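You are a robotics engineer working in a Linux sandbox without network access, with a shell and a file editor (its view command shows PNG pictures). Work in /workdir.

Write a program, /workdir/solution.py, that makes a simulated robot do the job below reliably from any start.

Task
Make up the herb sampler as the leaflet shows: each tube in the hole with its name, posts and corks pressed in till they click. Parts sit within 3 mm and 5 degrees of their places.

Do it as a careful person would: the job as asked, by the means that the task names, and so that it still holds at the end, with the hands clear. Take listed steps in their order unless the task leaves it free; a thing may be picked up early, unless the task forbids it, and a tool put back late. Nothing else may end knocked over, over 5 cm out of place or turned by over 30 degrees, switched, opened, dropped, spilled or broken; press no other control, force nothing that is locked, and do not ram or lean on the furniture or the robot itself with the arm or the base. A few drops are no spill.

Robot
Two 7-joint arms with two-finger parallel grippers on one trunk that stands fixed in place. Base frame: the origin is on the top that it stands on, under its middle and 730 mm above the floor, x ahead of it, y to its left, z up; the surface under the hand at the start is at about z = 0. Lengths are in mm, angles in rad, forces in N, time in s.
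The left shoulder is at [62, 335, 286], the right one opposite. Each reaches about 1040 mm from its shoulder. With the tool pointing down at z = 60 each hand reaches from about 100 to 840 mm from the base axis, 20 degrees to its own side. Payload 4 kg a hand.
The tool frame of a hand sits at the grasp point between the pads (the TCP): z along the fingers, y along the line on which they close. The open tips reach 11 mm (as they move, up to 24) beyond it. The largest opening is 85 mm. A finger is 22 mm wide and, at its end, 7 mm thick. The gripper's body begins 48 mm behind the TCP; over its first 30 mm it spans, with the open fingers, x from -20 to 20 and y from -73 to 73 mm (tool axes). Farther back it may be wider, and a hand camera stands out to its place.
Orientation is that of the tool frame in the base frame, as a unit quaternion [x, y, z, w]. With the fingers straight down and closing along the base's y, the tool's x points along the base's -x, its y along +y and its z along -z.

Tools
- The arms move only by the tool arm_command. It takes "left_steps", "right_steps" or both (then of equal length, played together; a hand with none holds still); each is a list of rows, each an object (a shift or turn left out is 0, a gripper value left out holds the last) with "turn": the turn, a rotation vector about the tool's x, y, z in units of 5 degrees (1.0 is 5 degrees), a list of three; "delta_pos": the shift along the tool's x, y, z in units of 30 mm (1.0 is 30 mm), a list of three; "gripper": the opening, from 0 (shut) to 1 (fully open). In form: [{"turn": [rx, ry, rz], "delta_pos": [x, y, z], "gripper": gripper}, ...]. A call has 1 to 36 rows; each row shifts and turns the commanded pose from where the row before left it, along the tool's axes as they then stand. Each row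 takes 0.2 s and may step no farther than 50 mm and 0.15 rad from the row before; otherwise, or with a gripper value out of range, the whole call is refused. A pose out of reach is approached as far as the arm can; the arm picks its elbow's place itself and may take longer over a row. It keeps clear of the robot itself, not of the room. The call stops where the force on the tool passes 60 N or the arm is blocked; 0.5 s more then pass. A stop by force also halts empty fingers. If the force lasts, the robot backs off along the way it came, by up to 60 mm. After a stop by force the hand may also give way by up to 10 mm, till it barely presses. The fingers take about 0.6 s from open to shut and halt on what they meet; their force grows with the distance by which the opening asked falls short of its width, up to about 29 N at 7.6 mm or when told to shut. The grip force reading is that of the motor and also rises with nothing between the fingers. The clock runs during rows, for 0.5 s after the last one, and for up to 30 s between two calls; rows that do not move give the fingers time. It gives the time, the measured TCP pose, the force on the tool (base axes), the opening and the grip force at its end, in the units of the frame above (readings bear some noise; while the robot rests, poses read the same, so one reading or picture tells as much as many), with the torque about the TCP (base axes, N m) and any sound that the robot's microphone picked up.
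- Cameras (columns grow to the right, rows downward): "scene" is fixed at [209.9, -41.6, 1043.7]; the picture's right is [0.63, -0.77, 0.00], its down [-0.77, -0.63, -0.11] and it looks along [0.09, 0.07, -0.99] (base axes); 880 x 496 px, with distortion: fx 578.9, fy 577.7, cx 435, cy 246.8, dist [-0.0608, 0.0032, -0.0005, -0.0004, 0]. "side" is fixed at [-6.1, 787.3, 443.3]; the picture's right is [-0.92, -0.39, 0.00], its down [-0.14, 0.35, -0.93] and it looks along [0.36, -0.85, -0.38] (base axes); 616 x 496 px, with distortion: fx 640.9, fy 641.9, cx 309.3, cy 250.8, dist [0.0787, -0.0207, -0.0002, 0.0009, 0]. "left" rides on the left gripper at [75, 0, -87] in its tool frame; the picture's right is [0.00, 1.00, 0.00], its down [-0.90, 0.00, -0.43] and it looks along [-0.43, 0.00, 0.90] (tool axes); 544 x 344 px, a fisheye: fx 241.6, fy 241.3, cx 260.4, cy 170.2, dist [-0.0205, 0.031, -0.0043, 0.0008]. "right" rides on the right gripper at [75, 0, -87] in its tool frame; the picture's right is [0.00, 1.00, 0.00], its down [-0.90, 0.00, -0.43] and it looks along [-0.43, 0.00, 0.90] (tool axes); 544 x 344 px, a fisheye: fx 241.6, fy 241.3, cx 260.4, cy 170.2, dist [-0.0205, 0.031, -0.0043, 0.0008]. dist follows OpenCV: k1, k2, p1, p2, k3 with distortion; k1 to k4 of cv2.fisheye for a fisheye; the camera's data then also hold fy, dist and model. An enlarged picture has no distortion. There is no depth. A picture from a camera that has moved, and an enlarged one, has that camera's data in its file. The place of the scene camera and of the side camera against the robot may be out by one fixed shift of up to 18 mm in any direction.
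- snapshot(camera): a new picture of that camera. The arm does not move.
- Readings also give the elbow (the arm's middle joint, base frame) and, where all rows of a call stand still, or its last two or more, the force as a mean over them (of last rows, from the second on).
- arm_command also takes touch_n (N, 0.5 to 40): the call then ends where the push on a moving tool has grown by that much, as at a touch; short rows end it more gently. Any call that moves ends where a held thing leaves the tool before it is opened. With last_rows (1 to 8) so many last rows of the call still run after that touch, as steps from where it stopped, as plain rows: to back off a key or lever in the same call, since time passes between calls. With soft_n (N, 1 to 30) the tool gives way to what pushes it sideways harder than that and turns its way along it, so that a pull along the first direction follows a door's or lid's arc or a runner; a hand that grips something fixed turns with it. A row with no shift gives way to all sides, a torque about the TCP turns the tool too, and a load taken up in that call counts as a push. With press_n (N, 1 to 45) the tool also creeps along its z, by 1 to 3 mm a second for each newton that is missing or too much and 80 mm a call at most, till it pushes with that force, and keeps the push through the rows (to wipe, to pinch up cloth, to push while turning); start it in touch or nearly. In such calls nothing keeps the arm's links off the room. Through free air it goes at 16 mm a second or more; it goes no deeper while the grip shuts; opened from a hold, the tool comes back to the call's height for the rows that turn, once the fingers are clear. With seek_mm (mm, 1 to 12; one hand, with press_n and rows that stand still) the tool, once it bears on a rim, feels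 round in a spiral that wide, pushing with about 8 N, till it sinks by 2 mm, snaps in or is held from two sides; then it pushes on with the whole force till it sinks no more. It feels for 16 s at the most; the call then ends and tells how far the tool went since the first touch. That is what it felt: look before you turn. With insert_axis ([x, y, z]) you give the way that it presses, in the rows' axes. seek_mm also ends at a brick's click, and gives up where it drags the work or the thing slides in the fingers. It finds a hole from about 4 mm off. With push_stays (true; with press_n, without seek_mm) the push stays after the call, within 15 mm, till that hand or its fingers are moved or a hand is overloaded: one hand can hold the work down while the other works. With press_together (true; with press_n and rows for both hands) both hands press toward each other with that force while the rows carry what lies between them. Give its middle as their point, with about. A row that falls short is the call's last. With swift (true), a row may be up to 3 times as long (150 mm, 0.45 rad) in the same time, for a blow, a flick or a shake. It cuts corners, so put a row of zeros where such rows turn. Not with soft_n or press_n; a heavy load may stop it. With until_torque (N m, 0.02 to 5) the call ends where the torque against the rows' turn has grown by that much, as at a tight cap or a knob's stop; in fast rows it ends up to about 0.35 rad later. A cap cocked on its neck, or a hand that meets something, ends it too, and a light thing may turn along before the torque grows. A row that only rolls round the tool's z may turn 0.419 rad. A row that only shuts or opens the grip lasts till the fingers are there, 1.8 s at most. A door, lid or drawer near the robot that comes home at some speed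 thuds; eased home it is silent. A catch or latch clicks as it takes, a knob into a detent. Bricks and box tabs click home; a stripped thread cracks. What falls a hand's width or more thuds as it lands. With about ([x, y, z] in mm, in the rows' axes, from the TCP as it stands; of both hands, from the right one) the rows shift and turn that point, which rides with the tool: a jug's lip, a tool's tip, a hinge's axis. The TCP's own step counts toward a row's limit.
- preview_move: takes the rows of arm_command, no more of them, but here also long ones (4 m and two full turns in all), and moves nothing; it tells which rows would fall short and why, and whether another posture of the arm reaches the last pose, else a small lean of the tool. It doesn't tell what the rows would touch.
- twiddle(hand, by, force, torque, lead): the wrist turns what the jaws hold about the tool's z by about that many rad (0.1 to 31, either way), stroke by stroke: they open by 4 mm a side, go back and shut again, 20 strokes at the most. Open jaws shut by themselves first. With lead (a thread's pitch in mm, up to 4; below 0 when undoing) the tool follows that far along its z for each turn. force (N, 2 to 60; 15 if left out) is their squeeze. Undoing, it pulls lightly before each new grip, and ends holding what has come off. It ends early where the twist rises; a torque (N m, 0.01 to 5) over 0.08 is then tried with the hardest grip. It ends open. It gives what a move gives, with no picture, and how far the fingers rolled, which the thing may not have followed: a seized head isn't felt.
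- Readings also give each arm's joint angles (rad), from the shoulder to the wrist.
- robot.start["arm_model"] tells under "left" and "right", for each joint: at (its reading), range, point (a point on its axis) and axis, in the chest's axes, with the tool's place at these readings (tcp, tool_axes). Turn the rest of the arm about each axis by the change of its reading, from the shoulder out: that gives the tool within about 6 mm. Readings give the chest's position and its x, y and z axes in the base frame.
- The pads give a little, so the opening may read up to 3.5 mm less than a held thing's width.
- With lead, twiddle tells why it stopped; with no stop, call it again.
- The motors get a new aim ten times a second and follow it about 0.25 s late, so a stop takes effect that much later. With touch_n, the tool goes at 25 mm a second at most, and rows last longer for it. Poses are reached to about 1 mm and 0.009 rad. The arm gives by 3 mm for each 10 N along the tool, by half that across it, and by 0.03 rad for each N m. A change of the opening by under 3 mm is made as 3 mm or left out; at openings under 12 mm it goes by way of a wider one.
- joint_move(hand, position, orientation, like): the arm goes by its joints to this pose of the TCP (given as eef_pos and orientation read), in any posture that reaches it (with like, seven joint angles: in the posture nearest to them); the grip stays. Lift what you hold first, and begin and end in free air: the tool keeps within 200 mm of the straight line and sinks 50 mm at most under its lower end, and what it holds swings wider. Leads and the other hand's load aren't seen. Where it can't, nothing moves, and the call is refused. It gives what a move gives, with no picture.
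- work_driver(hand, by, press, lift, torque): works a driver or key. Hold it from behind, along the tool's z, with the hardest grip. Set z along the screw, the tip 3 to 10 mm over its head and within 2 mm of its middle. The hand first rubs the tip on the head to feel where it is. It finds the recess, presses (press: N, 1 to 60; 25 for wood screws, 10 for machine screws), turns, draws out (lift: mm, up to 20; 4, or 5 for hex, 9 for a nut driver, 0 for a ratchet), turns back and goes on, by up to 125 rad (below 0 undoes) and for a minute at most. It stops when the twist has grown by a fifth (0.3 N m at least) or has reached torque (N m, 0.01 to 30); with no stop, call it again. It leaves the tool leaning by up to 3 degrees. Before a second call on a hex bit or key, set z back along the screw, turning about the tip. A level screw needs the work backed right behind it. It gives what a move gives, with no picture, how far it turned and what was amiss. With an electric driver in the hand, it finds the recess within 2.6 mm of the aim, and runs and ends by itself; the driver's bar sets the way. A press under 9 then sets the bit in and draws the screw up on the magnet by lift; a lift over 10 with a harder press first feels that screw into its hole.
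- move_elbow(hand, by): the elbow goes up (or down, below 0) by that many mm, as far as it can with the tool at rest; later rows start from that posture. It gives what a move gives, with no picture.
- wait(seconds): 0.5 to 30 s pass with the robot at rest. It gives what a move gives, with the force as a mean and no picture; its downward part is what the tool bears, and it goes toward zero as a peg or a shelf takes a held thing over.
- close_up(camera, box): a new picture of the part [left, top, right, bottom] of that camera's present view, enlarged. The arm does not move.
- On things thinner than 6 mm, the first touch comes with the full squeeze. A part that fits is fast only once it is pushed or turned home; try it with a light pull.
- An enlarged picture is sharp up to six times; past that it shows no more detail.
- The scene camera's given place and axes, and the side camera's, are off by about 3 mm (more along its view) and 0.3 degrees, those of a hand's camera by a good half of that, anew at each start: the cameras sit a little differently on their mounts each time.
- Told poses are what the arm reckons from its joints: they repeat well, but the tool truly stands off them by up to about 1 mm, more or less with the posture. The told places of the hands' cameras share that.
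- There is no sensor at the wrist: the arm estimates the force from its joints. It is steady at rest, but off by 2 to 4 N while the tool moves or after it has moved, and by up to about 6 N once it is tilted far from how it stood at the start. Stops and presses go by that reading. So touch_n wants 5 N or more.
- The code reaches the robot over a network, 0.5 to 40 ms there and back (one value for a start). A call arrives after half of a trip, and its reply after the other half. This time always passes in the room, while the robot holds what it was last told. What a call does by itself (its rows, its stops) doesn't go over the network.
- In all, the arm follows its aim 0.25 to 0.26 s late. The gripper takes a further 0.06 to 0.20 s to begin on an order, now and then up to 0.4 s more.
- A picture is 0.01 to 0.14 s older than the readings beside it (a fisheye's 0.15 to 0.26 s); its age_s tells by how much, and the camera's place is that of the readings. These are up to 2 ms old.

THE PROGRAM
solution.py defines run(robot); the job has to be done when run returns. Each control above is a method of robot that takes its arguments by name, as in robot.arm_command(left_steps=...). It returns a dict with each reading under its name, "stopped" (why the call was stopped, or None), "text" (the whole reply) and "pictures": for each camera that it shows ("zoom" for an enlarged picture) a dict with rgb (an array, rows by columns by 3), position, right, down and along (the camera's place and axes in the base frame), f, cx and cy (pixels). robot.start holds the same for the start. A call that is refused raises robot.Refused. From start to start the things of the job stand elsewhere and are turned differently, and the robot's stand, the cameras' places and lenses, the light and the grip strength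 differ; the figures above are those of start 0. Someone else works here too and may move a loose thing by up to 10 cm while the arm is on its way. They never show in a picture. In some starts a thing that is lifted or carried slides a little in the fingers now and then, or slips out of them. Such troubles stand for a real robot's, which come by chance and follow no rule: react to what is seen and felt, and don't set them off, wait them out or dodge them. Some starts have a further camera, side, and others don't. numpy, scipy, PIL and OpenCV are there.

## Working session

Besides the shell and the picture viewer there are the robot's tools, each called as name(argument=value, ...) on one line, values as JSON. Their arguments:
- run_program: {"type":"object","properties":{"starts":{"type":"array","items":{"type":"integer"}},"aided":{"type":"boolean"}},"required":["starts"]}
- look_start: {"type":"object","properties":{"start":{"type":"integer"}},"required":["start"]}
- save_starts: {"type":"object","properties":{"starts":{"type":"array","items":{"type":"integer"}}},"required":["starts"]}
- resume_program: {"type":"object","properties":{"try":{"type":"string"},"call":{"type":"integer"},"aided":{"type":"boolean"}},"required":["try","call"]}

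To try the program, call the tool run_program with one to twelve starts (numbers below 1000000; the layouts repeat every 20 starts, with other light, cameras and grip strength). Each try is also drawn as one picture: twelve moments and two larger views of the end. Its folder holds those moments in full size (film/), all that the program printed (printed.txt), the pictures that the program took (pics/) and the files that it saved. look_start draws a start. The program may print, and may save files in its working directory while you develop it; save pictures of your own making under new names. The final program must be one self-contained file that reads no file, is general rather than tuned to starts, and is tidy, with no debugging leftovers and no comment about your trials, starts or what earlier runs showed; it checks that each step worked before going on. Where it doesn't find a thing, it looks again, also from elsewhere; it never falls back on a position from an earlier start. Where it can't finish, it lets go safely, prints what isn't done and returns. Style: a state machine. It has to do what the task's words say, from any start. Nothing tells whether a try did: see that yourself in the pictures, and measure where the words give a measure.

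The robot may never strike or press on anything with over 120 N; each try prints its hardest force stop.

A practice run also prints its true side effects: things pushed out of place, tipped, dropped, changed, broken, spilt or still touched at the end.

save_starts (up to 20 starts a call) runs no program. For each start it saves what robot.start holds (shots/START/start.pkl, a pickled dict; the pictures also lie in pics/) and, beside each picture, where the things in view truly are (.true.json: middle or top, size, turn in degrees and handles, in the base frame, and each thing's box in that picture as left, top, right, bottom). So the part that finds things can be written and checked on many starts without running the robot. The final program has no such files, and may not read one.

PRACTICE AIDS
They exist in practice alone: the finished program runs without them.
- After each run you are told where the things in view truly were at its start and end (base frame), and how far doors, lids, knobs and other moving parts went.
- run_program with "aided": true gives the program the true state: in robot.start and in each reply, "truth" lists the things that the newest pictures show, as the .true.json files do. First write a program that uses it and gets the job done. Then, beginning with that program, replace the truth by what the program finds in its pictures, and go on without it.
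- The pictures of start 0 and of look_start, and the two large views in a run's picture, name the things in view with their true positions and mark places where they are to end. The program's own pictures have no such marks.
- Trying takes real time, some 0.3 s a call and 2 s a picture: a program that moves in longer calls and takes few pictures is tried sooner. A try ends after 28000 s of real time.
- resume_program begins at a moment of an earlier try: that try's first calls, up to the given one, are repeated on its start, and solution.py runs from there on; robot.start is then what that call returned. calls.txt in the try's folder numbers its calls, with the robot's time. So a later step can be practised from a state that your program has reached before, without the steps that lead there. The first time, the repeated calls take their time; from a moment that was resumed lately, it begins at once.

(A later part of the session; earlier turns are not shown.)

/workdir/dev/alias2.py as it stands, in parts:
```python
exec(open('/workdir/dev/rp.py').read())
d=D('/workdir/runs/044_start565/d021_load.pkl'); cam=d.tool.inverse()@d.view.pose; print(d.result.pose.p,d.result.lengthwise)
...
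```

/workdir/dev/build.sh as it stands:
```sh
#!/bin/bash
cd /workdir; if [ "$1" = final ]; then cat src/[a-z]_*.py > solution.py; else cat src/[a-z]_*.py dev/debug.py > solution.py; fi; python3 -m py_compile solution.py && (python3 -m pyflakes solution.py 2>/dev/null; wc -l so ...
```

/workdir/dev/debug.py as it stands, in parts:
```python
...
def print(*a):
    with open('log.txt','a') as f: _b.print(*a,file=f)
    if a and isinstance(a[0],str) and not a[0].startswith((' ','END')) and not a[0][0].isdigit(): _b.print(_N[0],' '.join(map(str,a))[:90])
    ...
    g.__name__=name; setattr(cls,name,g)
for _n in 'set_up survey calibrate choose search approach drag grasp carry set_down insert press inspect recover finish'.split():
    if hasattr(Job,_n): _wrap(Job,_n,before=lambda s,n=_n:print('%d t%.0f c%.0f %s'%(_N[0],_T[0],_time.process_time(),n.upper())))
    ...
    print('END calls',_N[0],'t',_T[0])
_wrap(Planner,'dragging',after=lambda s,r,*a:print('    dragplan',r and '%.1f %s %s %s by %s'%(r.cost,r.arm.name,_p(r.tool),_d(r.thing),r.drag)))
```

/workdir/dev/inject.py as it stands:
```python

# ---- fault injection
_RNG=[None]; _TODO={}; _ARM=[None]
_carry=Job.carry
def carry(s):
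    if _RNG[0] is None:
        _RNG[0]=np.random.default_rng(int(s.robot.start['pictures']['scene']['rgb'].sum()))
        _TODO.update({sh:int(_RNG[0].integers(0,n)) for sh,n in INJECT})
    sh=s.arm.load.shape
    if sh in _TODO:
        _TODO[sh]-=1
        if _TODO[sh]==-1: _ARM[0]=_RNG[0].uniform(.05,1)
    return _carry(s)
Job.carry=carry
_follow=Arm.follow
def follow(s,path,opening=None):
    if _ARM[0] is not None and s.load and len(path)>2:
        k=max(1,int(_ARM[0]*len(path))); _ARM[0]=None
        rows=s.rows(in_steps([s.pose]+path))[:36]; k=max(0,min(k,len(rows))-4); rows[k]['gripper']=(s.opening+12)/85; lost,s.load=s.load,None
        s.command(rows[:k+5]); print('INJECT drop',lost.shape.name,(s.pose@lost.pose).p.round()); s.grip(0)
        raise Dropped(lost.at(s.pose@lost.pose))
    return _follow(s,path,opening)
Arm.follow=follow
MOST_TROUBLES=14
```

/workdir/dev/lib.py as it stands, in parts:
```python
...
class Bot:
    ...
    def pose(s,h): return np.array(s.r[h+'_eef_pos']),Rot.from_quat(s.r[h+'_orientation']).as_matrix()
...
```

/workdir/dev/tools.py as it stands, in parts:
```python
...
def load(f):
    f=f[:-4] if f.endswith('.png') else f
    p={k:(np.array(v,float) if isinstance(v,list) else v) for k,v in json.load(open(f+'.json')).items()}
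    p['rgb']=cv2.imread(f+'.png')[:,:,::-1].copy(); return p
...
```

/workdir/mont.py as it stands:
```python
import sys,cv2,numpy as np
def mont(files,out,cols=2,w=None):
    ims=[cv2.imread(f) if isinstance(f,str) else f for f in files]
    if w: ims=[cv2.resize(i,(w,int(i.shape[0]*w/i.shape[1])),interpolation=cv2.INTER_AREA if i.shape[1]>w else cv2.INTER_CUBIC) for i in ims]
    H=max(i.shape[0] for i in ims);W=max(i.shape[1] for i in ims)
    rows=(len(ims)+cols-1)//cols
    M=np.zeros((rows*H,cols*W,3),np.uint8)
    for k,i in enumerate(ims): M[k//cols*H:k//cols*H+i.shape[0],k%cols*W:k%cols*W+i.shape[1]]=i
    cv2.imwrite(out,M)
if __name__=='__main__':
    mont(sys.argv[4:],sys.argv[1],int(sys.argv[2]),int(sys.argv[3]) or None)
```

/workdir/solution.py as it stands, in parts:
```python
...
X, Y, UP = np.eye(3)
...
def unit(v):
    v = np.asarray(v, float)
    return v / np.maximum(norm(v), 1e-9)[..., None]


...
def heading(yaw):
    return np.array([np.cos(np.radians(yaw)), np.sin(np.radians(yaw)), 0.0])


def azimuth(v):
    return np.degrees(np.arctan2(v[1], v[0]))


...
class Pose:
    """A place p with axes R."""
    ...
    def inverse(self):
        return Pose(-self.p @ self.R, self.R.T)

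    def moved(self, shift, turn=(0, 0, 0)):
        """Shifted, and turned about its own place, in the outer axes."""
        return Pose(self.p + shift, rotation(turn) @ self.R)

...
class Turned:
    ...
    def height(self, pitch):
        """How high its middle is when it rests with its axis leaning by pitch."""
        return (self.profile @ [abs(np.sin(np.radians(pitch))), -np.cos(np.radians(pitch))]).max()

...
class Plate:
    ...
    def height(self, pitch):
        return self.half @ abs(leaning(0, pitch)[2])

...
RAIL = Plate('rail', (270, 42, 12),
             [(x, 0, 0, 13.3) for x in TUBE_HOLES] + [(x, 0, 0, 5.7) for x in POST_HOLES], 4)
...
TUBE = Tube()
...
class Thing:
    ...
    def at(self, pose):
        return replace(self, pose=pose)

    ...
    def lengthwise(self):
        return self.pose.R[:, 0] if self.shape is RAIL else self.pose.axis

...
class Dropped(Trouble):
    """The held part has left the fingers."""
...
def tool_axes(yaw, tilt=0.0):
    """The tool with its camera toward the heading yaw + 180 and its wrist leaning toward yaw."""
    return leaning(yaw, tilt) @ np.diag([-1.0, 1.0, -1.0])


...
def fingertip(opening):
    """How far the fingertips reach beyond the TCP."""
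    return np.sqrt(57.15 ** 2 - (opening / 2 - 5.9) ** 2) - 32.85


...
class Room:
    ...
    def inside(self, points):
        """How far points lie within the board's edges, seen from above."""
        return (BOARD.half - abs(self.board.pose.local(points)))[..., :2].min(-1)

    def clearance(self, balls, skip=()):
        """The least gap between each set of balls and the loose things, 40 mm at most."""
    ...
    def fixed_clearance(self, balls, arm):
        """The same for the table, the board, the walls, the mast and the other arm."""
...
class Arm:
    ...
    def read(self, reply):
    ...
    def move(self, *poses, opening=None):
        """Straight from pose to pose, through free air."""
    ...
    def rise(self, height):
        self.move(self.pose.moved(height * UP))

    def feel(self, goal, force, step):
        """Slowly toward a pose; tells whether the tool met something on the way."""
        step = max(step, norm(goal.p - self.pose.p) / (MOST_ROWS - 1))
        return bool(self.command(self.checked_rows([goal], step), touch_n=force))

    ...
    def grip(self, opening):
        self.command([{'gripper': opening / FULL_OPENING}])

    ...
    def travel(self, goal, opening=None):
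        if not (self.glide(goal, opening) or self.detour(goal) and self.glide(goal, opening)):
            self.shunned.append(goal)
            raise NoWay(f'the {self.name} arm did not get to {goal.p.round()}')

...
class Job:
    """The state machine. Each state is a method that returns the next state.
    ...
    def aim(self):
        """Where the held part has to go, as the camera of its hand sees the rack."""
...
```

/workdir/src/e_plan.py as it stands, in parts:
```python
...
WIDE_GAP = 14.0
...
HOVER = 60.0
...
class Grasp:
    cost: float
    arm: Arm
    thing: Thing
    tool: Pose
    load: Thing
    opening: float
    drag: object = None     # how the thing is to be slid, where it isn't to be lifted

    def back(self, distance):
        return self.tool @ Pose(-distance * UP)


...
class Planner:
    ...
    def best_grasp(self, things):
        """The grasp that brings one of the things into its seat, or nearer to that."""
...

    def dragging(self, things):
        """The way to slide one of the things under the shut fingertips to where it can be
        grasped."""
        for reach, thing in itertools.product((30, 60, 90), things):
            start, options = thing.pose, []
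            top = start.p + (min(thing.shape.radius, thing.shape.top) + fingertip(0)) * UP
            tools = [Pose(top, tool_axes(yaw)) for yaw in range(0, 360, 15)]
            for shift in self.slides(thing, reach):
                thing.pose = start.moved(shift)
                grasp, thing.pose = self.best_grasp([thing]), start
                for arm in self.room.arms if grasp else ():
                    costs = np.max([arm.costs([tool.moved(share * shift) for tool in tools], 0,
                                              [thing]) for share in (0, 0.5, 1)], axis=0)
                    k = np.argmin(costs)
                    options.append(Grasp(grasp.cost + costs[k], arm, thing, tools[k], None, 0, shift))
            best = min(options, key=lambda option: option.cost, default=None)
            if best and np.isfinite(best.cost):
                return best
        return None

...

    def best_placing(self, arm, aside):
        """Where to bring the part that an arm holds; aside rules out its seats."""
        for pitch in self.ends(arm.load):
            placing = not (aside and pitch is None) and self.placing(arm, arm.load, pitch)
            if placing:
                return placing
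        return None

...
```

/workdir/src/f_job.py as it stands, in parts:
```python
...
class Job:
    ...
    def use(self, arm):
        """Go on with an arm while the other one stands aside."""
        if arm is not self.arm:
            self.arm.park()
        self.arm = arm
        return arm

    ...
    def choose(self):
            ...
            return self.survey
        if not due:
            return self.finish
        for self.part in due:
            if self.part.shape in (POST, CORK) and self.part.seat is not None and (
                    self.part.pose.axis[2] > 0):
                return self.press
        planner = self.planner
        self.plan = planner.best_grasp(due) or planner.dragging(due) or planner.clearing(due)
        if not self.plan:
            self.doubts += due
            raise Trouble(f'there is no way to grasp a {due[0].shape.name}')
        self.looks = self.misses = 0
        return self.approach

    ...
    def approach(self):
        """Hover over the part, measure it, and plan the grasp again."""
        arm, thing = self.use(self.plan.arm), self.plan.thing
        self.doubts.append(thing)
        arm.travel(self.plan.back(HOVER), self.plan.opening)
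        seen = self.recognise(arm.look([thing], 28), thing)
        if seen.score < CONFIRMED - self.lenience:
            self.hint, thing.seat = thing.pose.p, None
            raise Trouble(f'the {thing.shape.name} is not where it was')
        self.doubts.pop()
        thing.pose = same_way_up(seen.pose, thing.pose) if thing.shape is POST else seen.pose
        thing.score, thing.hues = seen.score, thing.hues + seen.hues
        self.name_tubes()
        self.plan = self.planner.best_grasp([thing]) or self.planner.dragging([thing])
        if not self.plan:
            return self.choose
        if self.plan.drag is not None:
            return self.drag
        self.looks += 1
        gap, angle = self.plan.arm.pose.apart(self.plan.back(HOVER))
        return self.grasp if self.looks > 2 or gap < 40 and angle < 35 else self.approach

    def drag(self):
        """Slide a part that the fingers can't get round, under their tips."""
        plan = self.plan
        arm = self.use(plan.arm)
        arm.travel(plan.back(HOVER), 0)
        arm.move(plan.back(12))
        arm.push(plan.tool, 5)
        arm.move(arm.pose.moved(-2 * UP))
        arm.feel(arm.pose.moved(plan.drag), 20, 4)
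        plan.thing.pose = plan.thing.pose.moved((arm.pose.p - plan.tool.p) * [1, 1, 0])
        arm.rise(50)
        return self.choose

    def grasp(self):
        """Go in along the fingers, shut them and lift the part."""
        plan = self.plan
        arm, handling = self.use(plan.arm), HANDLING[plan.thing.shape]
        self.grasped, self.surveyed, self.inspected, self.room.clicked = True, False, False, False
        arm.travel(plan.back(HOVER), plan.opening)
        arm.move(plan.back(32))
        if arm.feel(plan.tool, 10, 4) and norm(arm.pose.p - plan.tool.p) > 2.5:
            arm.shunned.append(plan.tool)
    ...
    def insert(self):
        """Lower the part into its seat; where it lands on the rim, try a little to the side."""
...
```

```bash
cd /workdir; cat > /tmp/e4.py <<'EOF'
import sys,re; sys.path.insert(0,'/workdir/dev')
from ed import sub
s=open('/workdir/src/e_plan.py').read()
a=s.index('    def dragging(self'); b=s.index('    def best_placing(self')
s=s[:a]+'''    def nudging(self, things):
        """The way to push one of the things with the shut fingers to where it can be grasped."""
        for reach in (30, 60, 90):
            options = [nudge for thing in things for shift in self.slides(thing, reach)
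                       for nudge in self.nudges(thing, shift) if np.isfinite(nudge.cost)]
            if options:
                return min(options, key=lambda nudge: nudge.cost)
        return None

    def slides(self, thing, reach):
        """The free shifts of a thing that lies loose: lengthwise, so that it doesn't roll."""
        room = self.room
        for turn in (0, 180) if thing.seat is None and abs(thing.lengthwise[2]) < 0.5 else ():
            shift = reach * heading(azimuth(thing.lengthwise) + turn)
            balls = thing.balls() + np.linspace(0, np.r_[shift, 0], 13)[:, None]
            gaps = np.minimum(room.clearance(balls, [thing]), room.fixed_clearance(balls, None))
            same_ground = room.inside(thing.pose.p) * room.inside(thing.pose.p + shift) > 0
            if same_ground and gaps.min() > gaps[0] - 2:
                yield shift

    def nudges(self, thing, shift):
        """The ways to shift a thing by its rear end, if it can then be grasped."""
        start, thing.pose = thing.pose, thing.pose.moved(shift)
        grasp, thing.pose = self.best_grasp([thing]), start
        rear = start.p - (thing.shape.size + 14) * unit(shift)
        rear[2] -= thing.shape.height(90 * (thing.shape is not RAIL))
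        way = shift + 4 * unit(shift)
        for arm, lift in itertools.product(self.room.arms if grasp else (), (3, 11.5)):
            tools = [Pose(rear + (lift + fingertip(0)) * UP, tool_axes(azimuth(shift) + turn))
                     for turn in range(0, 360, 90)]
            costs = np.max([arm.costs([tool.moved(share * way) for tool in tools], 0, [thing],
                                      least_gap=0) for share in np.linspace(0, 1, 6)], axis=0)
            for cost, tool in zip(costs, tools):
                yield Grasp(grasp.cost + cost + 0.4 * lift, arm, thing, tool, None, 0, way)

'''+s[b:]
s=s.replace("drag: object = None     # how the thing is to be slid, where it isn't to be lifted","nudge: object = None    # the tool's shift, where the thing is to be pushed and not lifted")
open('/workdir/src/e_plan.py','w').write(s)
s=open('/workdir/src/f_job.py').read()
a=s.index('    def drag(self'); b=s.index('    def grasp(self')
s=s[:a]+'''    def nudge(self):
        """Push a part that the fingers can't get round to where they can."""
        plan = self.plan
        arm = self.use(plan.arm)
        arm.travel(plan.back(HOVER), 0)
        arm.move(plan.back(32))
        if not arm.feel(plan.tool, 10, 4):
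            arm.feel(plan.tool.moved(plan.nudge), 10, 4)
            plan.thing.pose = plan.thing.pose.moved(0.9 * (arm.pose.p - plan.tool.p) * [1, 1, 0])
        arm.rise(HOVER)
        return self.choose

'''+s[b:]
s=s.replace('dragging(','nudging(').replace('self.plan.drag is','self.plan.nudge is').replace('return self.drag','return self.nudge')
open('/workdir/src/f_job.py','w').write(s)
EOF
python3 /tmp/e4.py; sed -i "s/approach drag grasp/approach nudge grasp/; s/'dragging'/'nudging'/; s/r.drag/r.nudge/" dev/debug.py; dev/build.sh; cat >> solution.py <<'EOF'
MOST_ROUNDS=8
FINGER_ROOM=((WIDE_GAP,2,4,0),)
EOF
```

```text
2112 solution.py
```

run_program(starts=[633])

```text
start 633: the program ran to its end; ended at 286 s after 244 calls; force stops 0; side effects: none; picture: runs/049_start633/film.png
truly, at the start (base frame, mm): rack rail middle [407.0, 188.0, 16.0], turned -98.0 degrees; mint tube middle [330.0, 290.0, 68.0], turned -120.0 degrees; camomile tube middle [260.0, 410.0, 68.0], turned -105.0 degrees; hibiscus tube middle [330.0, 350.0, 68.0], turned -90.0 degrees; lavender tube middle [260.0, 350.0, 68.0], turned -75.0 degrees; marigold tube middle [260.0, 290.0, 68.0], turned -60.0 degrees; rack post middle [386.0, -132.0, 19.0], turned -136.0 degrees; rack post middle [267.0, -323.0, 9.0], turned 89.0 degrees; cork stopper middle [325.0, -164.0, 23.0], turned 95.0 degrees; cork stopper middle [446.0, -221.0, 23.0], turned -40.0 degrees; cork stopper middle [336.0, -288.0, 14.0], turned 180.0 degrees; cork stopper middle [335.0, -50.0, 23.0], turned 2.0 degrees; cork stopper middle [302.0, -116.0, 23.0], turned 168.0 degrees; herb sampler leaflet middle [576.0, 36.0, 133.0], turned -94.0 degrees; sampler board middle [330.0, 90.0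, 19.0], turned -90.0 degrees; rack base middle [270.0, 90.0, 21.0], turned -90.0 degrees
truly, at the end (base frame, mm): rack rail middle [407.0, 188.0, 16.0], turned -98.0 degrees; mint tube middle [330.0, 290.0, 68.0], turned -120.0 degrees; camomile tube middle [260.0, 410.0, 68.0], turned -105.0 degrees; hibiscus tube middle [330.0, 350.0, 68.0], turned -90.0 degrees; lavender tube middle [260.0, 350.0, 68.0], turned -75.0 degrees; marigold tube middle [260.0, 290.0, 68.0], turned -60.0 degrees; rack post middle [270.0, 209.0, 57.0], turned -70.0 degrees; rack post middle [270.0, -27.0, 56.0], turned -11.0 degrees; cork stopper middle [325.0, -164.0, 23.0], turned 95.0 degrees; cork stopper middle [446.0, -221.0, 23.0], turned -40.0 degrees; cork stopper middle [336.0, -288.0, 14.0], turned 180.0 degrees; cork stopper middle [335.0, -50.0, 23.0], turned 2.0 degrees; cork stopper middle [302.0, -116.0, 23.0], turned 168.0 degrees
244 Not done: 1 of 2 posts not in place.
244 Not done: 1 of 1 rails not in place.
244 Not done: 5 of 5 tubes not in place.
244 Not done: 5 of 5 corks not in place.
```

```bash
cd /workdir; sed -n '52,90p' runs/049_start633/log.txt | cut -c1-170
```

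```text
129 t138 c20 CHOOSE
    plan None
    plan 5.9 right [ 368.7 -115.6   37.6] (-47,38) open 32 post [ 364.6 -111.2   18.8] tilt 90.0 az -47 sc 0.67 herb None
    dragplan 14.0 right [ 419.5 -169.6   45.3] (-47,0) post [ 385.1 -133.1   18.8] tilt 90.0 az -47 sc 0.67 by [-23.29  24.77   0.  ]
129 t138 c21 APPROACH
    seen post [ 385.7 -132.1   18.7] tilt 90.0 az -46 sc 0.80 moved [ 0.6  1.  -0.1] 
    plan None
    plan 5.7 right [ 369.1 -114.7   37.6] (-46,38) open 32 post [ 365.  -110.4   18.7] tilt 90.0 az -46 sc 0.80 herb None
    dragplan 13.7 right [ 420.3 -168.4   45.2] (-46,0) post [ 385.7 -132.1   18.7] tilt 90.0 az -46 sc 0.80 by [-23.47  24.6    0.  ]
134 t144 c21 NUDGE
       F [1.1, -1.2, -1.7]
    feel 10N from [-0.22  0.06 32.09] to [ 0.08  0.66 -0.31] 
       F [1.7, -0.4, 0.0]
    feel 10N from [ 23.55 -23.94  -0.31] to [-0.65 -0.44 -0.81] 
140 t152 c22 CHOOSE
    plan 5.6 right [ 368.1 -114.7   37.6] (-46,38) open 32 post [ 364.  -110.3   18.7] tilt 90.0 az -46 sc 0.80 herb None
140 t152 c22 APPROACH
    seen post [ 359.8 -127.4   18.8] tilt 90.0 az -52 sc 0.77 moved [ -4.2 -17.1   0.1] 
    plan 3.9 right [ 369.7 -140.    37.7] (-52,38) open 32 post [ 359.8 -127.4   18.8] tilt 90.0 az -52 sc 0.77 herb None
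146 t156 c23 GRASP
       F [0.4, 0.4, -0.3]
    feel 10N from [ 11.93 -15.39  25.91] to [ 0.43 -0.09 -0.59] 
153 t164 c23 CARRY
    placing 2.4 seat 0 [274.7 190.2  72.3] (-255,-52)
    load w17.6 [ 0.31  0.76 -0.72] [ 0. -0. -0.] sc 0.64 
160 t177 c23 INSERT
    rack [-0.74 -0.55  0.  ] 0.08 deg sc 0.93
       F [0.5, 0.9, -0.4]
    feel 10N from [ 0.31  0.17 21.3 ] to [-0.09 -0.13  8.  ] TOUCH
168 t186 c23 CHOOSE
168 t186 c23 PRESS
       F [1.0, -2.7, 17.8]
    feel 24N from [ 0.33 -0.05 21.15] to [ 1.33  2.35 13.75] 
175 t198 c23 CHOOSE
    plan 21.5 left [285.7 203.   66.7] (-195,-45) open 32 post [269.5 207.3  56. ] tilt 180.0 az -90 sc 0.64 herb None
175 t198 c25 APPROACH
    seen post [271.1 208.1  56. ] tilt 180.0 az -90 sc 0.69 moved [1.6 0.8 0.1] 
    plan 21.3 left [285.6 199.7  66.8] (-210,-45) open 32 post [271.1 208.1  56. ] tilt 180.0 az -90 sc 0.69 herb None
183 t212 c28 GRASP
```

```bash
cd /workdir; python3 - <<'EOF'
import glob,re,collections
out=collections.defaultdict(list)
for f in sorted(glob.glob('runs/03[2-9]_*/log.txt')+glob.glob('runs/04*/log.txt')):
    L=open(f).read().split('\n')
    for i,l in enumerate(L):
        m=re.match(r'\s+feel (24|26|36)N',l)
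        if m:
            F=eval(L[i-1].split('F')[1]); 
            j=i-2; 
            ctx=' '.join(L[i-3:i+3]); click='heard' in ctx
            out[(m.group(1),'TOUCH' in l,click)].append(round(F[2]))
for k,v in sorted(out.items()): print(k,len(v),sorted(v)[:12],sorted(v)[-5:])
EOF
grep -h -B3 -A3 "feel 24N" runs/044_start612/log.txt | head -40 | cut -c1-150
```

```text
('24', False, False) 12 [18, 19, 20, 21, 21, 22, 22, 22, 22, 23, 24, 25] [22, 22, 23, 24, 25]
('24', False, True) 20 [15, 16, 20, 20, 20, 20, 20, 21, 21, 21, 22, 22] [22, 23, 23, 23, 24]
('24', True, False) 44 [-1, -1, 0, 0, 0, 0, 0, 0, 0, 0, 1, 1] [3, 3, 3, 3, 3]
('24', True, True) 87 [-2, -1, 0, 0, 0, 0, 0, 0, 0, 0, 0, 0] [3, 3, 3, 3, 4]
('26', False, True) 105 [18, 19, 20, 20, 20, 20, 21, 21, 21, 21, 21, 21] [26, 26, 26, 27, 28]
('26', True, True) 131 [-1, -1, 0, 0, 0, 0, 0, 0, 0, 1, 1, 1] [4, 5, 5, 5, 5]
('36', False, True) 3 [27, 28, 30] [27, 28, 30]
91 t102 c12 PRESS
       heard: snap
       F [-1.4, -1.1, 0.8]
    feel 24N from [ 0.55 -0.1  21.34] to [ 1.25  0.4  13.84] TOUCH
98 t112 c12 CHOOSE
    plan 25.7 right [ 252.5 -351.1   38.3] (-192,-30) open 32 post [ 250.5 -350.6   18.8] tilt 90.0 az -12 sc 0.79 herb None
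98 t112 c14 APPROACH
--
184 t192 c26 CHOOSE
184 t192 c26 PRESS
       F [-1.5, 0.4, -0.9]
    feel 24N from [-0.25  1.06 21.94] to [ 0.45  0.46 14.14] TOUCH
191 t201 c26 CHOOSE
    plan 21.5 left [284.   54.2  68.7] (-195,-38) open 32 post [269.9  57.9  56. ] tilt 180.0 az -90 sc 0.68 herb None
191 t201 c28 APPROACH
--
265 t292 c31 PRESS
       heard: snap
       F [-0.5, -1.2, -0.1]
    feel 24N from [ 0.35  1.01 21.24] to [ 0.15 -0.69 14.04] TOUCH
271 t301 c31 CHOOSE
271 t301 c31 INSPECT
276 t307 c32 CHOOSE
```

```bash
cd /workdir; cat > dev/inject_rail.py <<'EOF'

# ---- fault injection: the rail falls onto the rack
_RD=[0]
_insert=Job.insert
def insert(s):
    arm=s.arm
    if arm.load.shape is RAIL and _RD[0]<2:
        _RD[0]+=1; rng=np.random.default_rng(int(s.robot.start['pictures']['scene']['rgb'].sum())+_RD[0])
        home=s.aim()@arm.load.pose.inverse(); off=[rng.uniform(-22,22),rng.uniform(-55,55),22]
        arm.move(home.moved([off[0],off[1],40])); arm.move(home.moved(off,[0,0,rng.uniform(-.15,.15)]))
        lost,arm.load=arm.load,None; arm.grip(60); print('INJECT rail',np.round(off)); raise Dropped(lost.at(arm.pose@lost.pose))
    return _insert(s)
Job.insert=insert
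_choose=Job.choose
def choose(s):
    r=_choose(s)
    return s.finish if r==s.approach and s.plan.thing.shape is TUBE else r
Job.choose=choose
MOST_TROUBLES=10
EOF
dev/build.sh; cat dev/inject_rail.py >> solution.py
```

```text
2112 solution.py
```

run_program(starts=[565,67,9,16])

```text
start 565: the program ran to its end; ended at 496 s after 408 calls; force stops 0; side effects: none; picture: runs/050_start565/film.png
truly, at the start (base frame, mm): rack rail middle [402.0, 79.0, 16.0], turned -83.0 degrees; mint tube middle [330.0, 240.0, 68.0], turned -120.0 degrees; camomile tube middle [260.0, 360.0, 68.0], turned -105.0 degrees; hibiscus tube middle [330.0, 300.0, 68.0], turned -90.0 degrees; lavender tube middle [260.0, 300.0, 68.0], turned -75.0 degrees; marigold tube middle [260.0, 240.0, 68.0], turned -60.0 degrees; rack post middle [499.0, -194.0, 9.0], turned -50.0 degrees; rack post middle [391.0, -193.0, 19.0], turned 91.0 degrees; cork stopper middle [335.0, -343.0, 14.0], turned 160.0 degrees; cork stopper middle [255.0, -220.0, 23.0], turned -90.0 degrees; cork stopper middle [444.0, -210.0, 23.0], turned 65.0 degrees; cork stopper middle [333.0, -148.0, 23.0], turned -143.0 degrees; cork stopper middle [327.0, -261.0, 23.0], turned 46.0 degrees; herb sampler leaflet middle [625.0, 45.0, 133.0], turned -91.0 degrees; sampler board middle [330.0, 40.0, 19.0], turned -90.0 degrees; rack base middle [270.0, 40.0, 21.0], turned -90.0 degrees
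truly, at the end (base frame, mm): rack rail middle [270.0, 40.0, 86.0], turned -91.0 degrees; mint tube middle [330.0, 240.0, 68.0], turned -120.0 degrees; camomile tube middle [260.0, 360.0, 68.0], turned -105.0 degrees; hibiscus tube middle [330.0, 300.0, 68.0], turned -90.0 degrees; lavender tube middle [260.0, 300.0, 68.0], turned -75.0 degrees; marigold tube middle [260.0, 240.0, 68.0], turned -60.0 degrees; rack post middle [271.0, 158.0, 56.0], turned -48.0 degrees; rack post middle [268.0, -78.0, 56.0], turned 63.0 degrees; cork stopper middle [335.0, -343.0, 14.0], turned 160.0 degrees; cork stopper middle [255.0, -220.0, 23.0], turned -90.0 degrees; cork stopper middle [444.0, -210.0, 23.0], turned 65.0 degrees; cork stopper middle [333.0, -148.0, 23.0], turned -143.0 degrees; cork stopper middle [327.0, -261.0, 23.0], turned 46.0 degrees
303 INJECT rail [ 5. 49. 22.]
303 insert: a rail slipped out of the fingers
350 INJECT rail [  6. -38.  22.]
350 insert: a rail slipped out of the fingers
408 Not done: 5 of 5 tubes not in place.
408 Not done: 5 of 5 corks not in place.

start 67: the program ran to its end; ended at 410 s after 406 calls; force stops 0; side effects: none; picture: runs/050_start67/film.png
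truly, at the start (base frame, mm): rack rail middle [366.0, -13.0, 16.0], turned 93.0 degrees; mint tube middle [330.0, 240.0, 68.0], turned -120.0 degrees; camomile tube middle [260.0, 360.0, 68.0], turned -105.0 degrees; hibiscus tube middle [330.0, 300.0, 68.0], turned -90.0 degrees; lavender tube middle [260.0, 300.0, 68.0], turned -75.0 degrees; marigold tube middle [260.0, 240.0, 68.0], turned -60.0 degrees; rack post middle [438.0, -42.0, 19.0], turned -137.0 degrees; rack post middle [429.0, -189.0, 19.0], turned 167.0 degrees; cork stopper middle [254.0, -211.0, 23.0], turned 180.0 degrees; cork stopper middle [403.0, -334.0, 13.0], turned 5.0 degrees; cork stopper middle [260.0, -266.0, 23.0], turned 39.0 degrees; cork stopper middle [449.0, 14.0, 23.0], turned -21.0 degrees; cork stopper middle [292.0, -314.0, 23.0], turned -85.0 degrees; herb sampler leaflet middle [599.0, -55.0, 133.0], turned -86.0 degrees; sampler board middle [330.0, 40.0, 19.0], turned -90.0 degrees; rack base middle [270.0, 40.0, 21.0], turned -90.0 degrees
truly, at the end (base frame, mm): rack rail middle [329.0, 64.0, 16.0], turned 93.0 degrees; mint tube middle [330.0, 240.0, 68.0], turned -120.0 degrees; camomile tube middle [260.0, 360.0, 68.0], turned -105.0 degrees; hibiscus tube middle [330.0, 300.0, 68.0], turned -90.0 degrees; lavender tube middle [260.0, 300.0, 68.0], turned -75.0 degrees; marigold tube middle [260.0, 240.0, 68.0], turned -60.0 degrees; rack post middle [268.0, 159.0, 56.0], turned -74.0 degrees; rack post middle [264.0, -77.0, 56.0], turned -35.0 degrees; cork stopper middle [254.0, -211.0, 23.0], turned 179.0 degrees; cork stopper middle [403.0, -334.0, 13.0], turned 5.0 degrees; cork stopper middle [260.0, -266.0, 23.0], turned 39.0 degrees; cork stopper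 middle [449.0, 14.0, 23.0], turned -21.0 degrees; cork stopper middle [292.0, -314.0, 23.0], turned -85.0 degrees
173 INJECT rail [ 15. -49.  22.]
173 insert: a rail slipped out of the fingers
215 INJECT rail [ 8. 32. 22.]
215 insert: a rail slipped out of the fingers
235 choose: there is no way to grasp a rail
251 choose: there is no way to grasp a rail
273 choose: there is no way to grasp a rail
299 choose: there is no way to grasp a rail
325 choose: there is no way to grasp a rail
351 choose: there is no way to grasp a rail
377 choose: there is no way to grasp a rail
403 choose: there is no way to grasp a rail
406 Not done: 1 of 1 rails not in place.
406 Not done: 5 of 5 tubes not in place.
406 Not done: 5 of 5 corks not in place.

start 9: the program ran to its end; ended at 514 s after 422 calls; force stops 0; side effects: none; picture: runs/050_start9/film.png
truly, at the start (base frame, mm): rack rail middle [412.0, 112.0, 16.0], turned -95.0 degrees; mint tube middle [330.0, 140.0, 68.0], turned -120.0 degrees; camomile tube middle [260.0, 260.0, 68.0], turned -105.0 degrees; hibiscus tube middle [330.0, 200.0, 68.0], turned -90.0 degrees; lavender tube middle [260.0, 200.0, 68.0], turned -75.0 degrees; marigold tube middle [260.0, 140.0, 68.0], turned -60.0 degrees; rack post middle [424.0, -125.0, 19.0], turned 140.0 degrees; rack post middle [363.0, -380.0, 19.0], turned 164.0 degrees; cork stopper middle [347.0, -309.0, 23.0], turned -168.0 degrees; cork stopper middle [287.0, -332.0, 23.0], turned -54.0 degrees; cork stopper middle [424.0, -343.0, 23.0], turned 140.0 degrees; cork stopper middle [308.0, -238.0, 23.0], turned -168.0 degrees; cork stopper middle [335.0, -474.0, 13.0], turned -33.0 degrees; herb sampler leaflet middle [617.0, -82.0, 133.0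], turned -93.0 degrees; sampler board middle [330.0, -60.0, 19.0], turned -90.0 degrees; rack base middle [270.0, -60.0, 21.0], turned -90.0 degrees
truly, at the end (base frame, mm): rack rail middle [205.0, -9.0, 14.0], turned 90.0 degrees; mint tube middle [330.0, 140.0, 68.0], turned -120.0 degrees; camomile tube middle [260.0, 260.0, 68.0], turned -105.0 degrees; hibiscus tube middle [330.0, 200.0, 68.0], turned -90.0 degrees; lavender tube middle [260.0, 200.0, 68.0], turned -75.0 degrees; marigold tube middle [260.0, 140.0, 68.0], turned -60.0 degrees; rack post middle [271.0, -178.0, 56.0], turned 65.0 degrees; rack post middle [270.0, 58.0, 56.0], turned -33.0 degrees; cork stopper middle [347.0, -309.0, 23.0], turned -168.0 degrees; cork stopper middle [287.0, -332.0, 23.0], turned -54.0 degrees; cork stopper middle [424.0, -343.0, 23.0], turned 140.0 degrees; cork stopper middle [308.0, -238.0, 23.0], turned -168.0 degrees; cork stopper middle [335.0, -474.0, 13.0], turned -33.0 degrees
181 INJECT rail [-8. 50. 22.]
181 insert: a rail slipped out of the fingers
203 choose: there is no way to grasp a rail
220 choose: there is no way to grasp a rail
237 choose: there is no way to grasp a rail
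254 choose: there is no way to grasp a rail
284 grasp: the fingers met something on the way to the rail
317 grasp: the fingers met something on the way to the rail
350 grasp: the fingers met something on the way to the rail
384 grasp: the fingers met something on the way to the rail
419 grasp: the fingers met something on the way to the rail
422 Not done: 1 of 1 rails not in place.
422 Not done: 5 of 5 tubes not in place.
422 Not done: 5 of 5 corks not in place.

start 16: the program ran to its end; ended at 679 s after 453 calls; force stops 0; side effects: none; picture: runs/050_start16/film.png
truly, at the start (base frame, mm): rack rail middle [340.0, 40.0, 16.0], turned -90.0 degrees; mint tube middle [280.0, 240.0, 68.0], turned -120.0 degrees; camomile tube middle [210.0, 360.0, 68.0], turned -105.0 degrees; hibiscus tube middle [280.0, 300.0, 68.0], turned -90.0 degrees; lavender tube middle [210.0, 300.0, 68.0], turned -75.0 degrees; marigold tube middle [210.0, 240.0, 68.0], turned -60.0 degrees; rack post middle [333.0, -118.0, 19.0], turned 123.0 degrees; rack post middle [287.0, -258.0, 19.0], turned -105.0 degrees; cork stopper middle [370.0, -206.0, 23.0], turned -106.0 degrees; cork stopper middle [415.0, -258.0, 13.0], turned 78.0 degrees; cork stopper middle [218.0, -282.0, 23.0], turned -90.0 degrees; cork stopper middle [414.0, -131.0, 13.0], turned -100.0 degrees; cork stopper middle [339.0, -315.0, 23.0], turned 3.0 degrees; herb sampler leaflet middle [570.0, 8.0, 133.0], turned -89.0 degrees; sampler board middle [280.0, 40.0, 19.0], turned -90.0 degrees; rack base middle [220.0, 40.0, 21.0], turned -90.0 degrees
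truly, at the end (base frame, mm): rack rail middle [142.0, 99.0, 13.0], turned -83.0 degrees; mint tube middle [280.0, 240.0, 68.0], turned -120.0 degrees; camomile tube middle [210.0, 360.0, 68.0], turned -105.0 degrees; hibiscus tube middle [280.0, 300.0, 68.0], turned -90.0 degrees; lavender tube middle [210.0, 300.0, 68.0], turned -75.0 degrees; marigold tube middle [210.0, 240.0, 68.0], turned -60.0 degrees; rack post middle [220.0, 158.0, 56.0], turned -71.0 degrees; rack post middle [221.0, -78.0, 56.0], turned 11.0 degrees; cork stopper middle [370.0, -206.0, 23.0], turned -106.0 degrees; cork stopper middle [415.0, -258.0, 13.0], turned 78.0 degrees; cork stopper middle [218.0, -282.0, 23.0], turned -90.0 degrees; cork stopper middle [414.0, -131.0, 13.0], turned -100.0 degrees; cork stopper middle [339.0, -315.0, 23.0], turned 3.0 degrees
198 INJECT rail [-4. 20. 22.]
198 insert: a rail slipped out of the fingers
218 choose: there is no way to grasp a rail
234 choose: there is no way to grasp a rail
262 grasp: the fingers met something on the way to the rail
327 choose: there is no way to grasp a rail
348 choose: there is no way to grasp a rail
370 choose: there is no way to grasp a rail
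397 choose: there is no way to grasp a rail
423 choose: there is no way to grasp a rail
450 choose: there is no way to grasp a rail
453 Not done: 1 of 1 rails not in place.
453 Not done: 5 of 5 tubes not in place.
453 Not done: 5 of 5 corks not in place.
```

```bash
cd /workdir; for s in 9 16 67; do echo == $s; sed -n '/INJECT rail/,$p' runs/050_start$s/log.txt | grep -E "rail|plan|feel" | head -22 | cut -c1-150; done; python3 mont.py pics/a.png 3 540 $(ls runs/050_start9/v*seen.jpg | tail -1) $(ls runs/050_start16/v*seen.jpg | tail -1) $(ls runs/050_start67/v*seat.jpg | tail -1) $(ls runs/050_start9/v*seat.jpg | tail -1) $(ls runs/050_start16/v*seat.jpg | tail -1) $(ls runs/050_start565/v*seen.jpg | tail -1)
```

```text
== 9
INJECT rail [-8. 50. 22.]
insert: a rail slipped out of the fingers
    rail [205.4  -9.4   6.6] tilt 0.0 az -90 sc 0.82 
    plan None
    plan None
    plan None
    plan None
    plan None
    plan None
    plan None
    dragplan None
choose: there is no way to grasp a rail
    rail [205.4  -9.4   6.6] tilt 0.0 az -90 sc 0.70 
    plan None
    plan None
    plan None
    plan None
    plan None
    plan None
    plan None
    dragplan None
choose: there is no way to grasp a rail
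== 16
INJECT rail [-4. 20. 22.]
insert: a rail slipped out of the fingers
    rail [153.9  76.5   6.7] tilt 0.0 az -84 sc 0.82 
    plan None
    plan None
    plan None
    plan None
    plan None
    plan None
    dragplan None
choose: there is no way to grasp a rail
    rail [153.9  76.5   6.7] tilt 0.0 az -84 sc 0.69 
    plan None
    plan None
    plan None
    plan None
    plan None
    plan None
    dragplan None
choose: there is no way to grasp a rail
    rail [153.   75.8  14.7] tilt 1.7 az 95 sc 0.67 
    plan 5.3 right [153.   75.8  33. ] (-85,0) open 49 rail [153.   75.8  14.7] tilt 1.7 az 95 sc 0.67 herb None
== 67
INJECT rail [ 15. -49.  22.]
insert: a rail slipped out of the fingers
    rail [330.8  -7.6  30.6] tilt 15.8 az 104 sc 0.90 
    plan 3.9 right [340.7 -48.3  46. ] (-76,0) open 56 rail [330.8  -7.6  30.6] tilt 15.8 az 104 sc 0.90 herb None
    seen rail [329.9  -6.   30.7] tilt 15.7 az 104 sc 0.86 moved [-0.9  1.6  0.1] 
    plan 4.6 right [339.9 -46.7  46.2] (-76,0) open 49 rail [329.9  -6.   30.7] tilt 15.7 az 104 sc 0.86 herb None
    feel 10N from [ 0.37  0.13 31.6 ] to [0.07 0.73 0.5 ] 
INJECT rail [ 8. 32. 22.]
insert: a rail slipped out of the fingers
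    rail [330.1  61.2  16.2] tilt 0.0 az -88 sc 0.92 
    plan None
    plan 5.1 right [332.   10.2  34.4] (-88,0) open 49 rail [331.2  31.2  16.2] tilt 0.0 az -88 sc 0.92 herb None
    plan 4.6 right [333.1 -19.7  34.4] (-88,0) open 49 rail [332.3   1.2  16.2] tilt 0.0 az -88 sc 0.92 herb None
    plan 3.4 left [334.3 -49.7  34.4] (-268,0) open 56 rail [333.5 -28.7  16.2] tilt 0.0 az -88 sc 0.92 herb None
    dragplan None
choose: there is no way to grasp a rail
    rail [330.1  61.2  16.2] tilt 0.0 az -88 sc 0.81 
    plan None
    plan 5.1 right [332.   10.2  34.4] (-88,0) open 49 rail [331.2  31.2  16.2] tilt 0.0 az -88 sc 0.81 herb None
    plan 4.6 right [333.1 -19.7  34.4] (-88,0) open 49 rail [332.3   1.2  16.2] tilt 0.0 az -88 sc 0.81 herb None
    plan 3.4 left [334.3 -49.7  34.4] (-268,0) open 56 rail [333.5 -28.7  16.2] tilt 0.0 az -88 sc 0.81 herb None
    dragplan Nonels: cannot access 'runs/050_start67/v*seat.jpg': No such file or directory
ls: cannot access 'runs/050_start9/v*seat.jpg': No such file or directory
ls: cannot access 'runs/050_start16/v*seat.jpg': No such file or directory
```

View /workdir/pics/a.png

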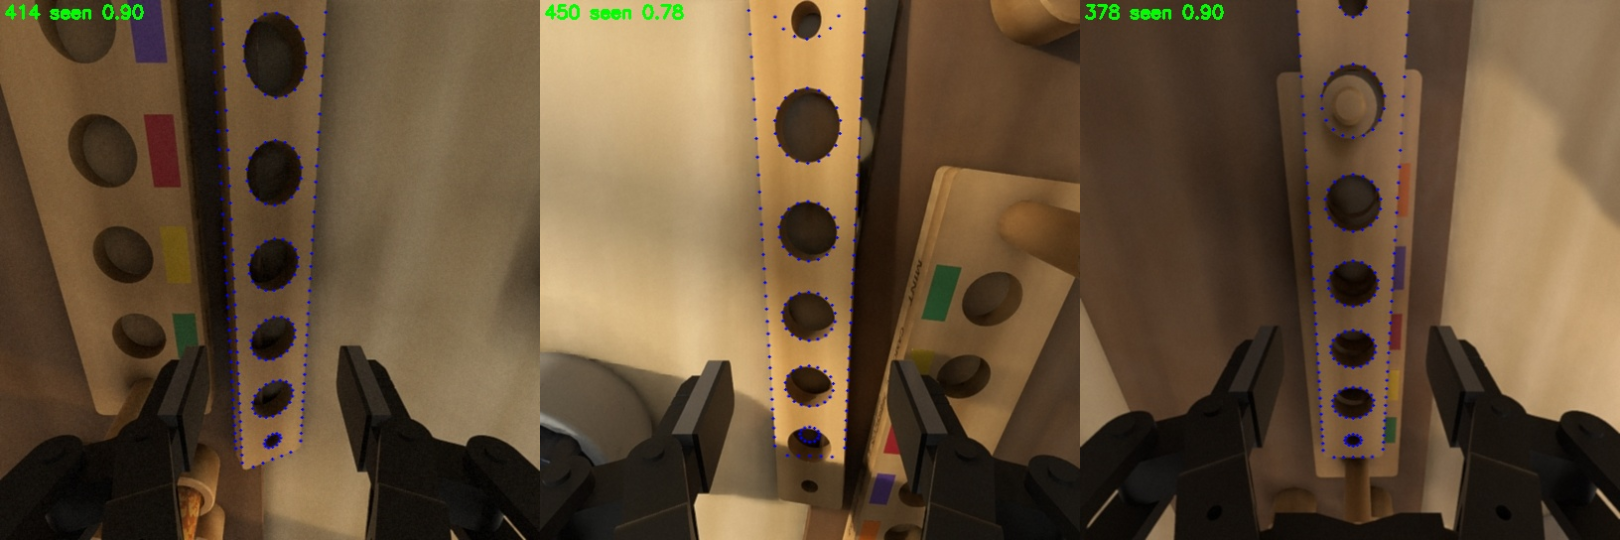

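```bash
cd /workdir; dev/build.sh; echo "INJECT=((POST,2),(RAIL,1),(TUBE,3),(CORK,3))" >> solution.py; cat dev/inject.py >> solution.py
```

```text
2112 solution.py
```

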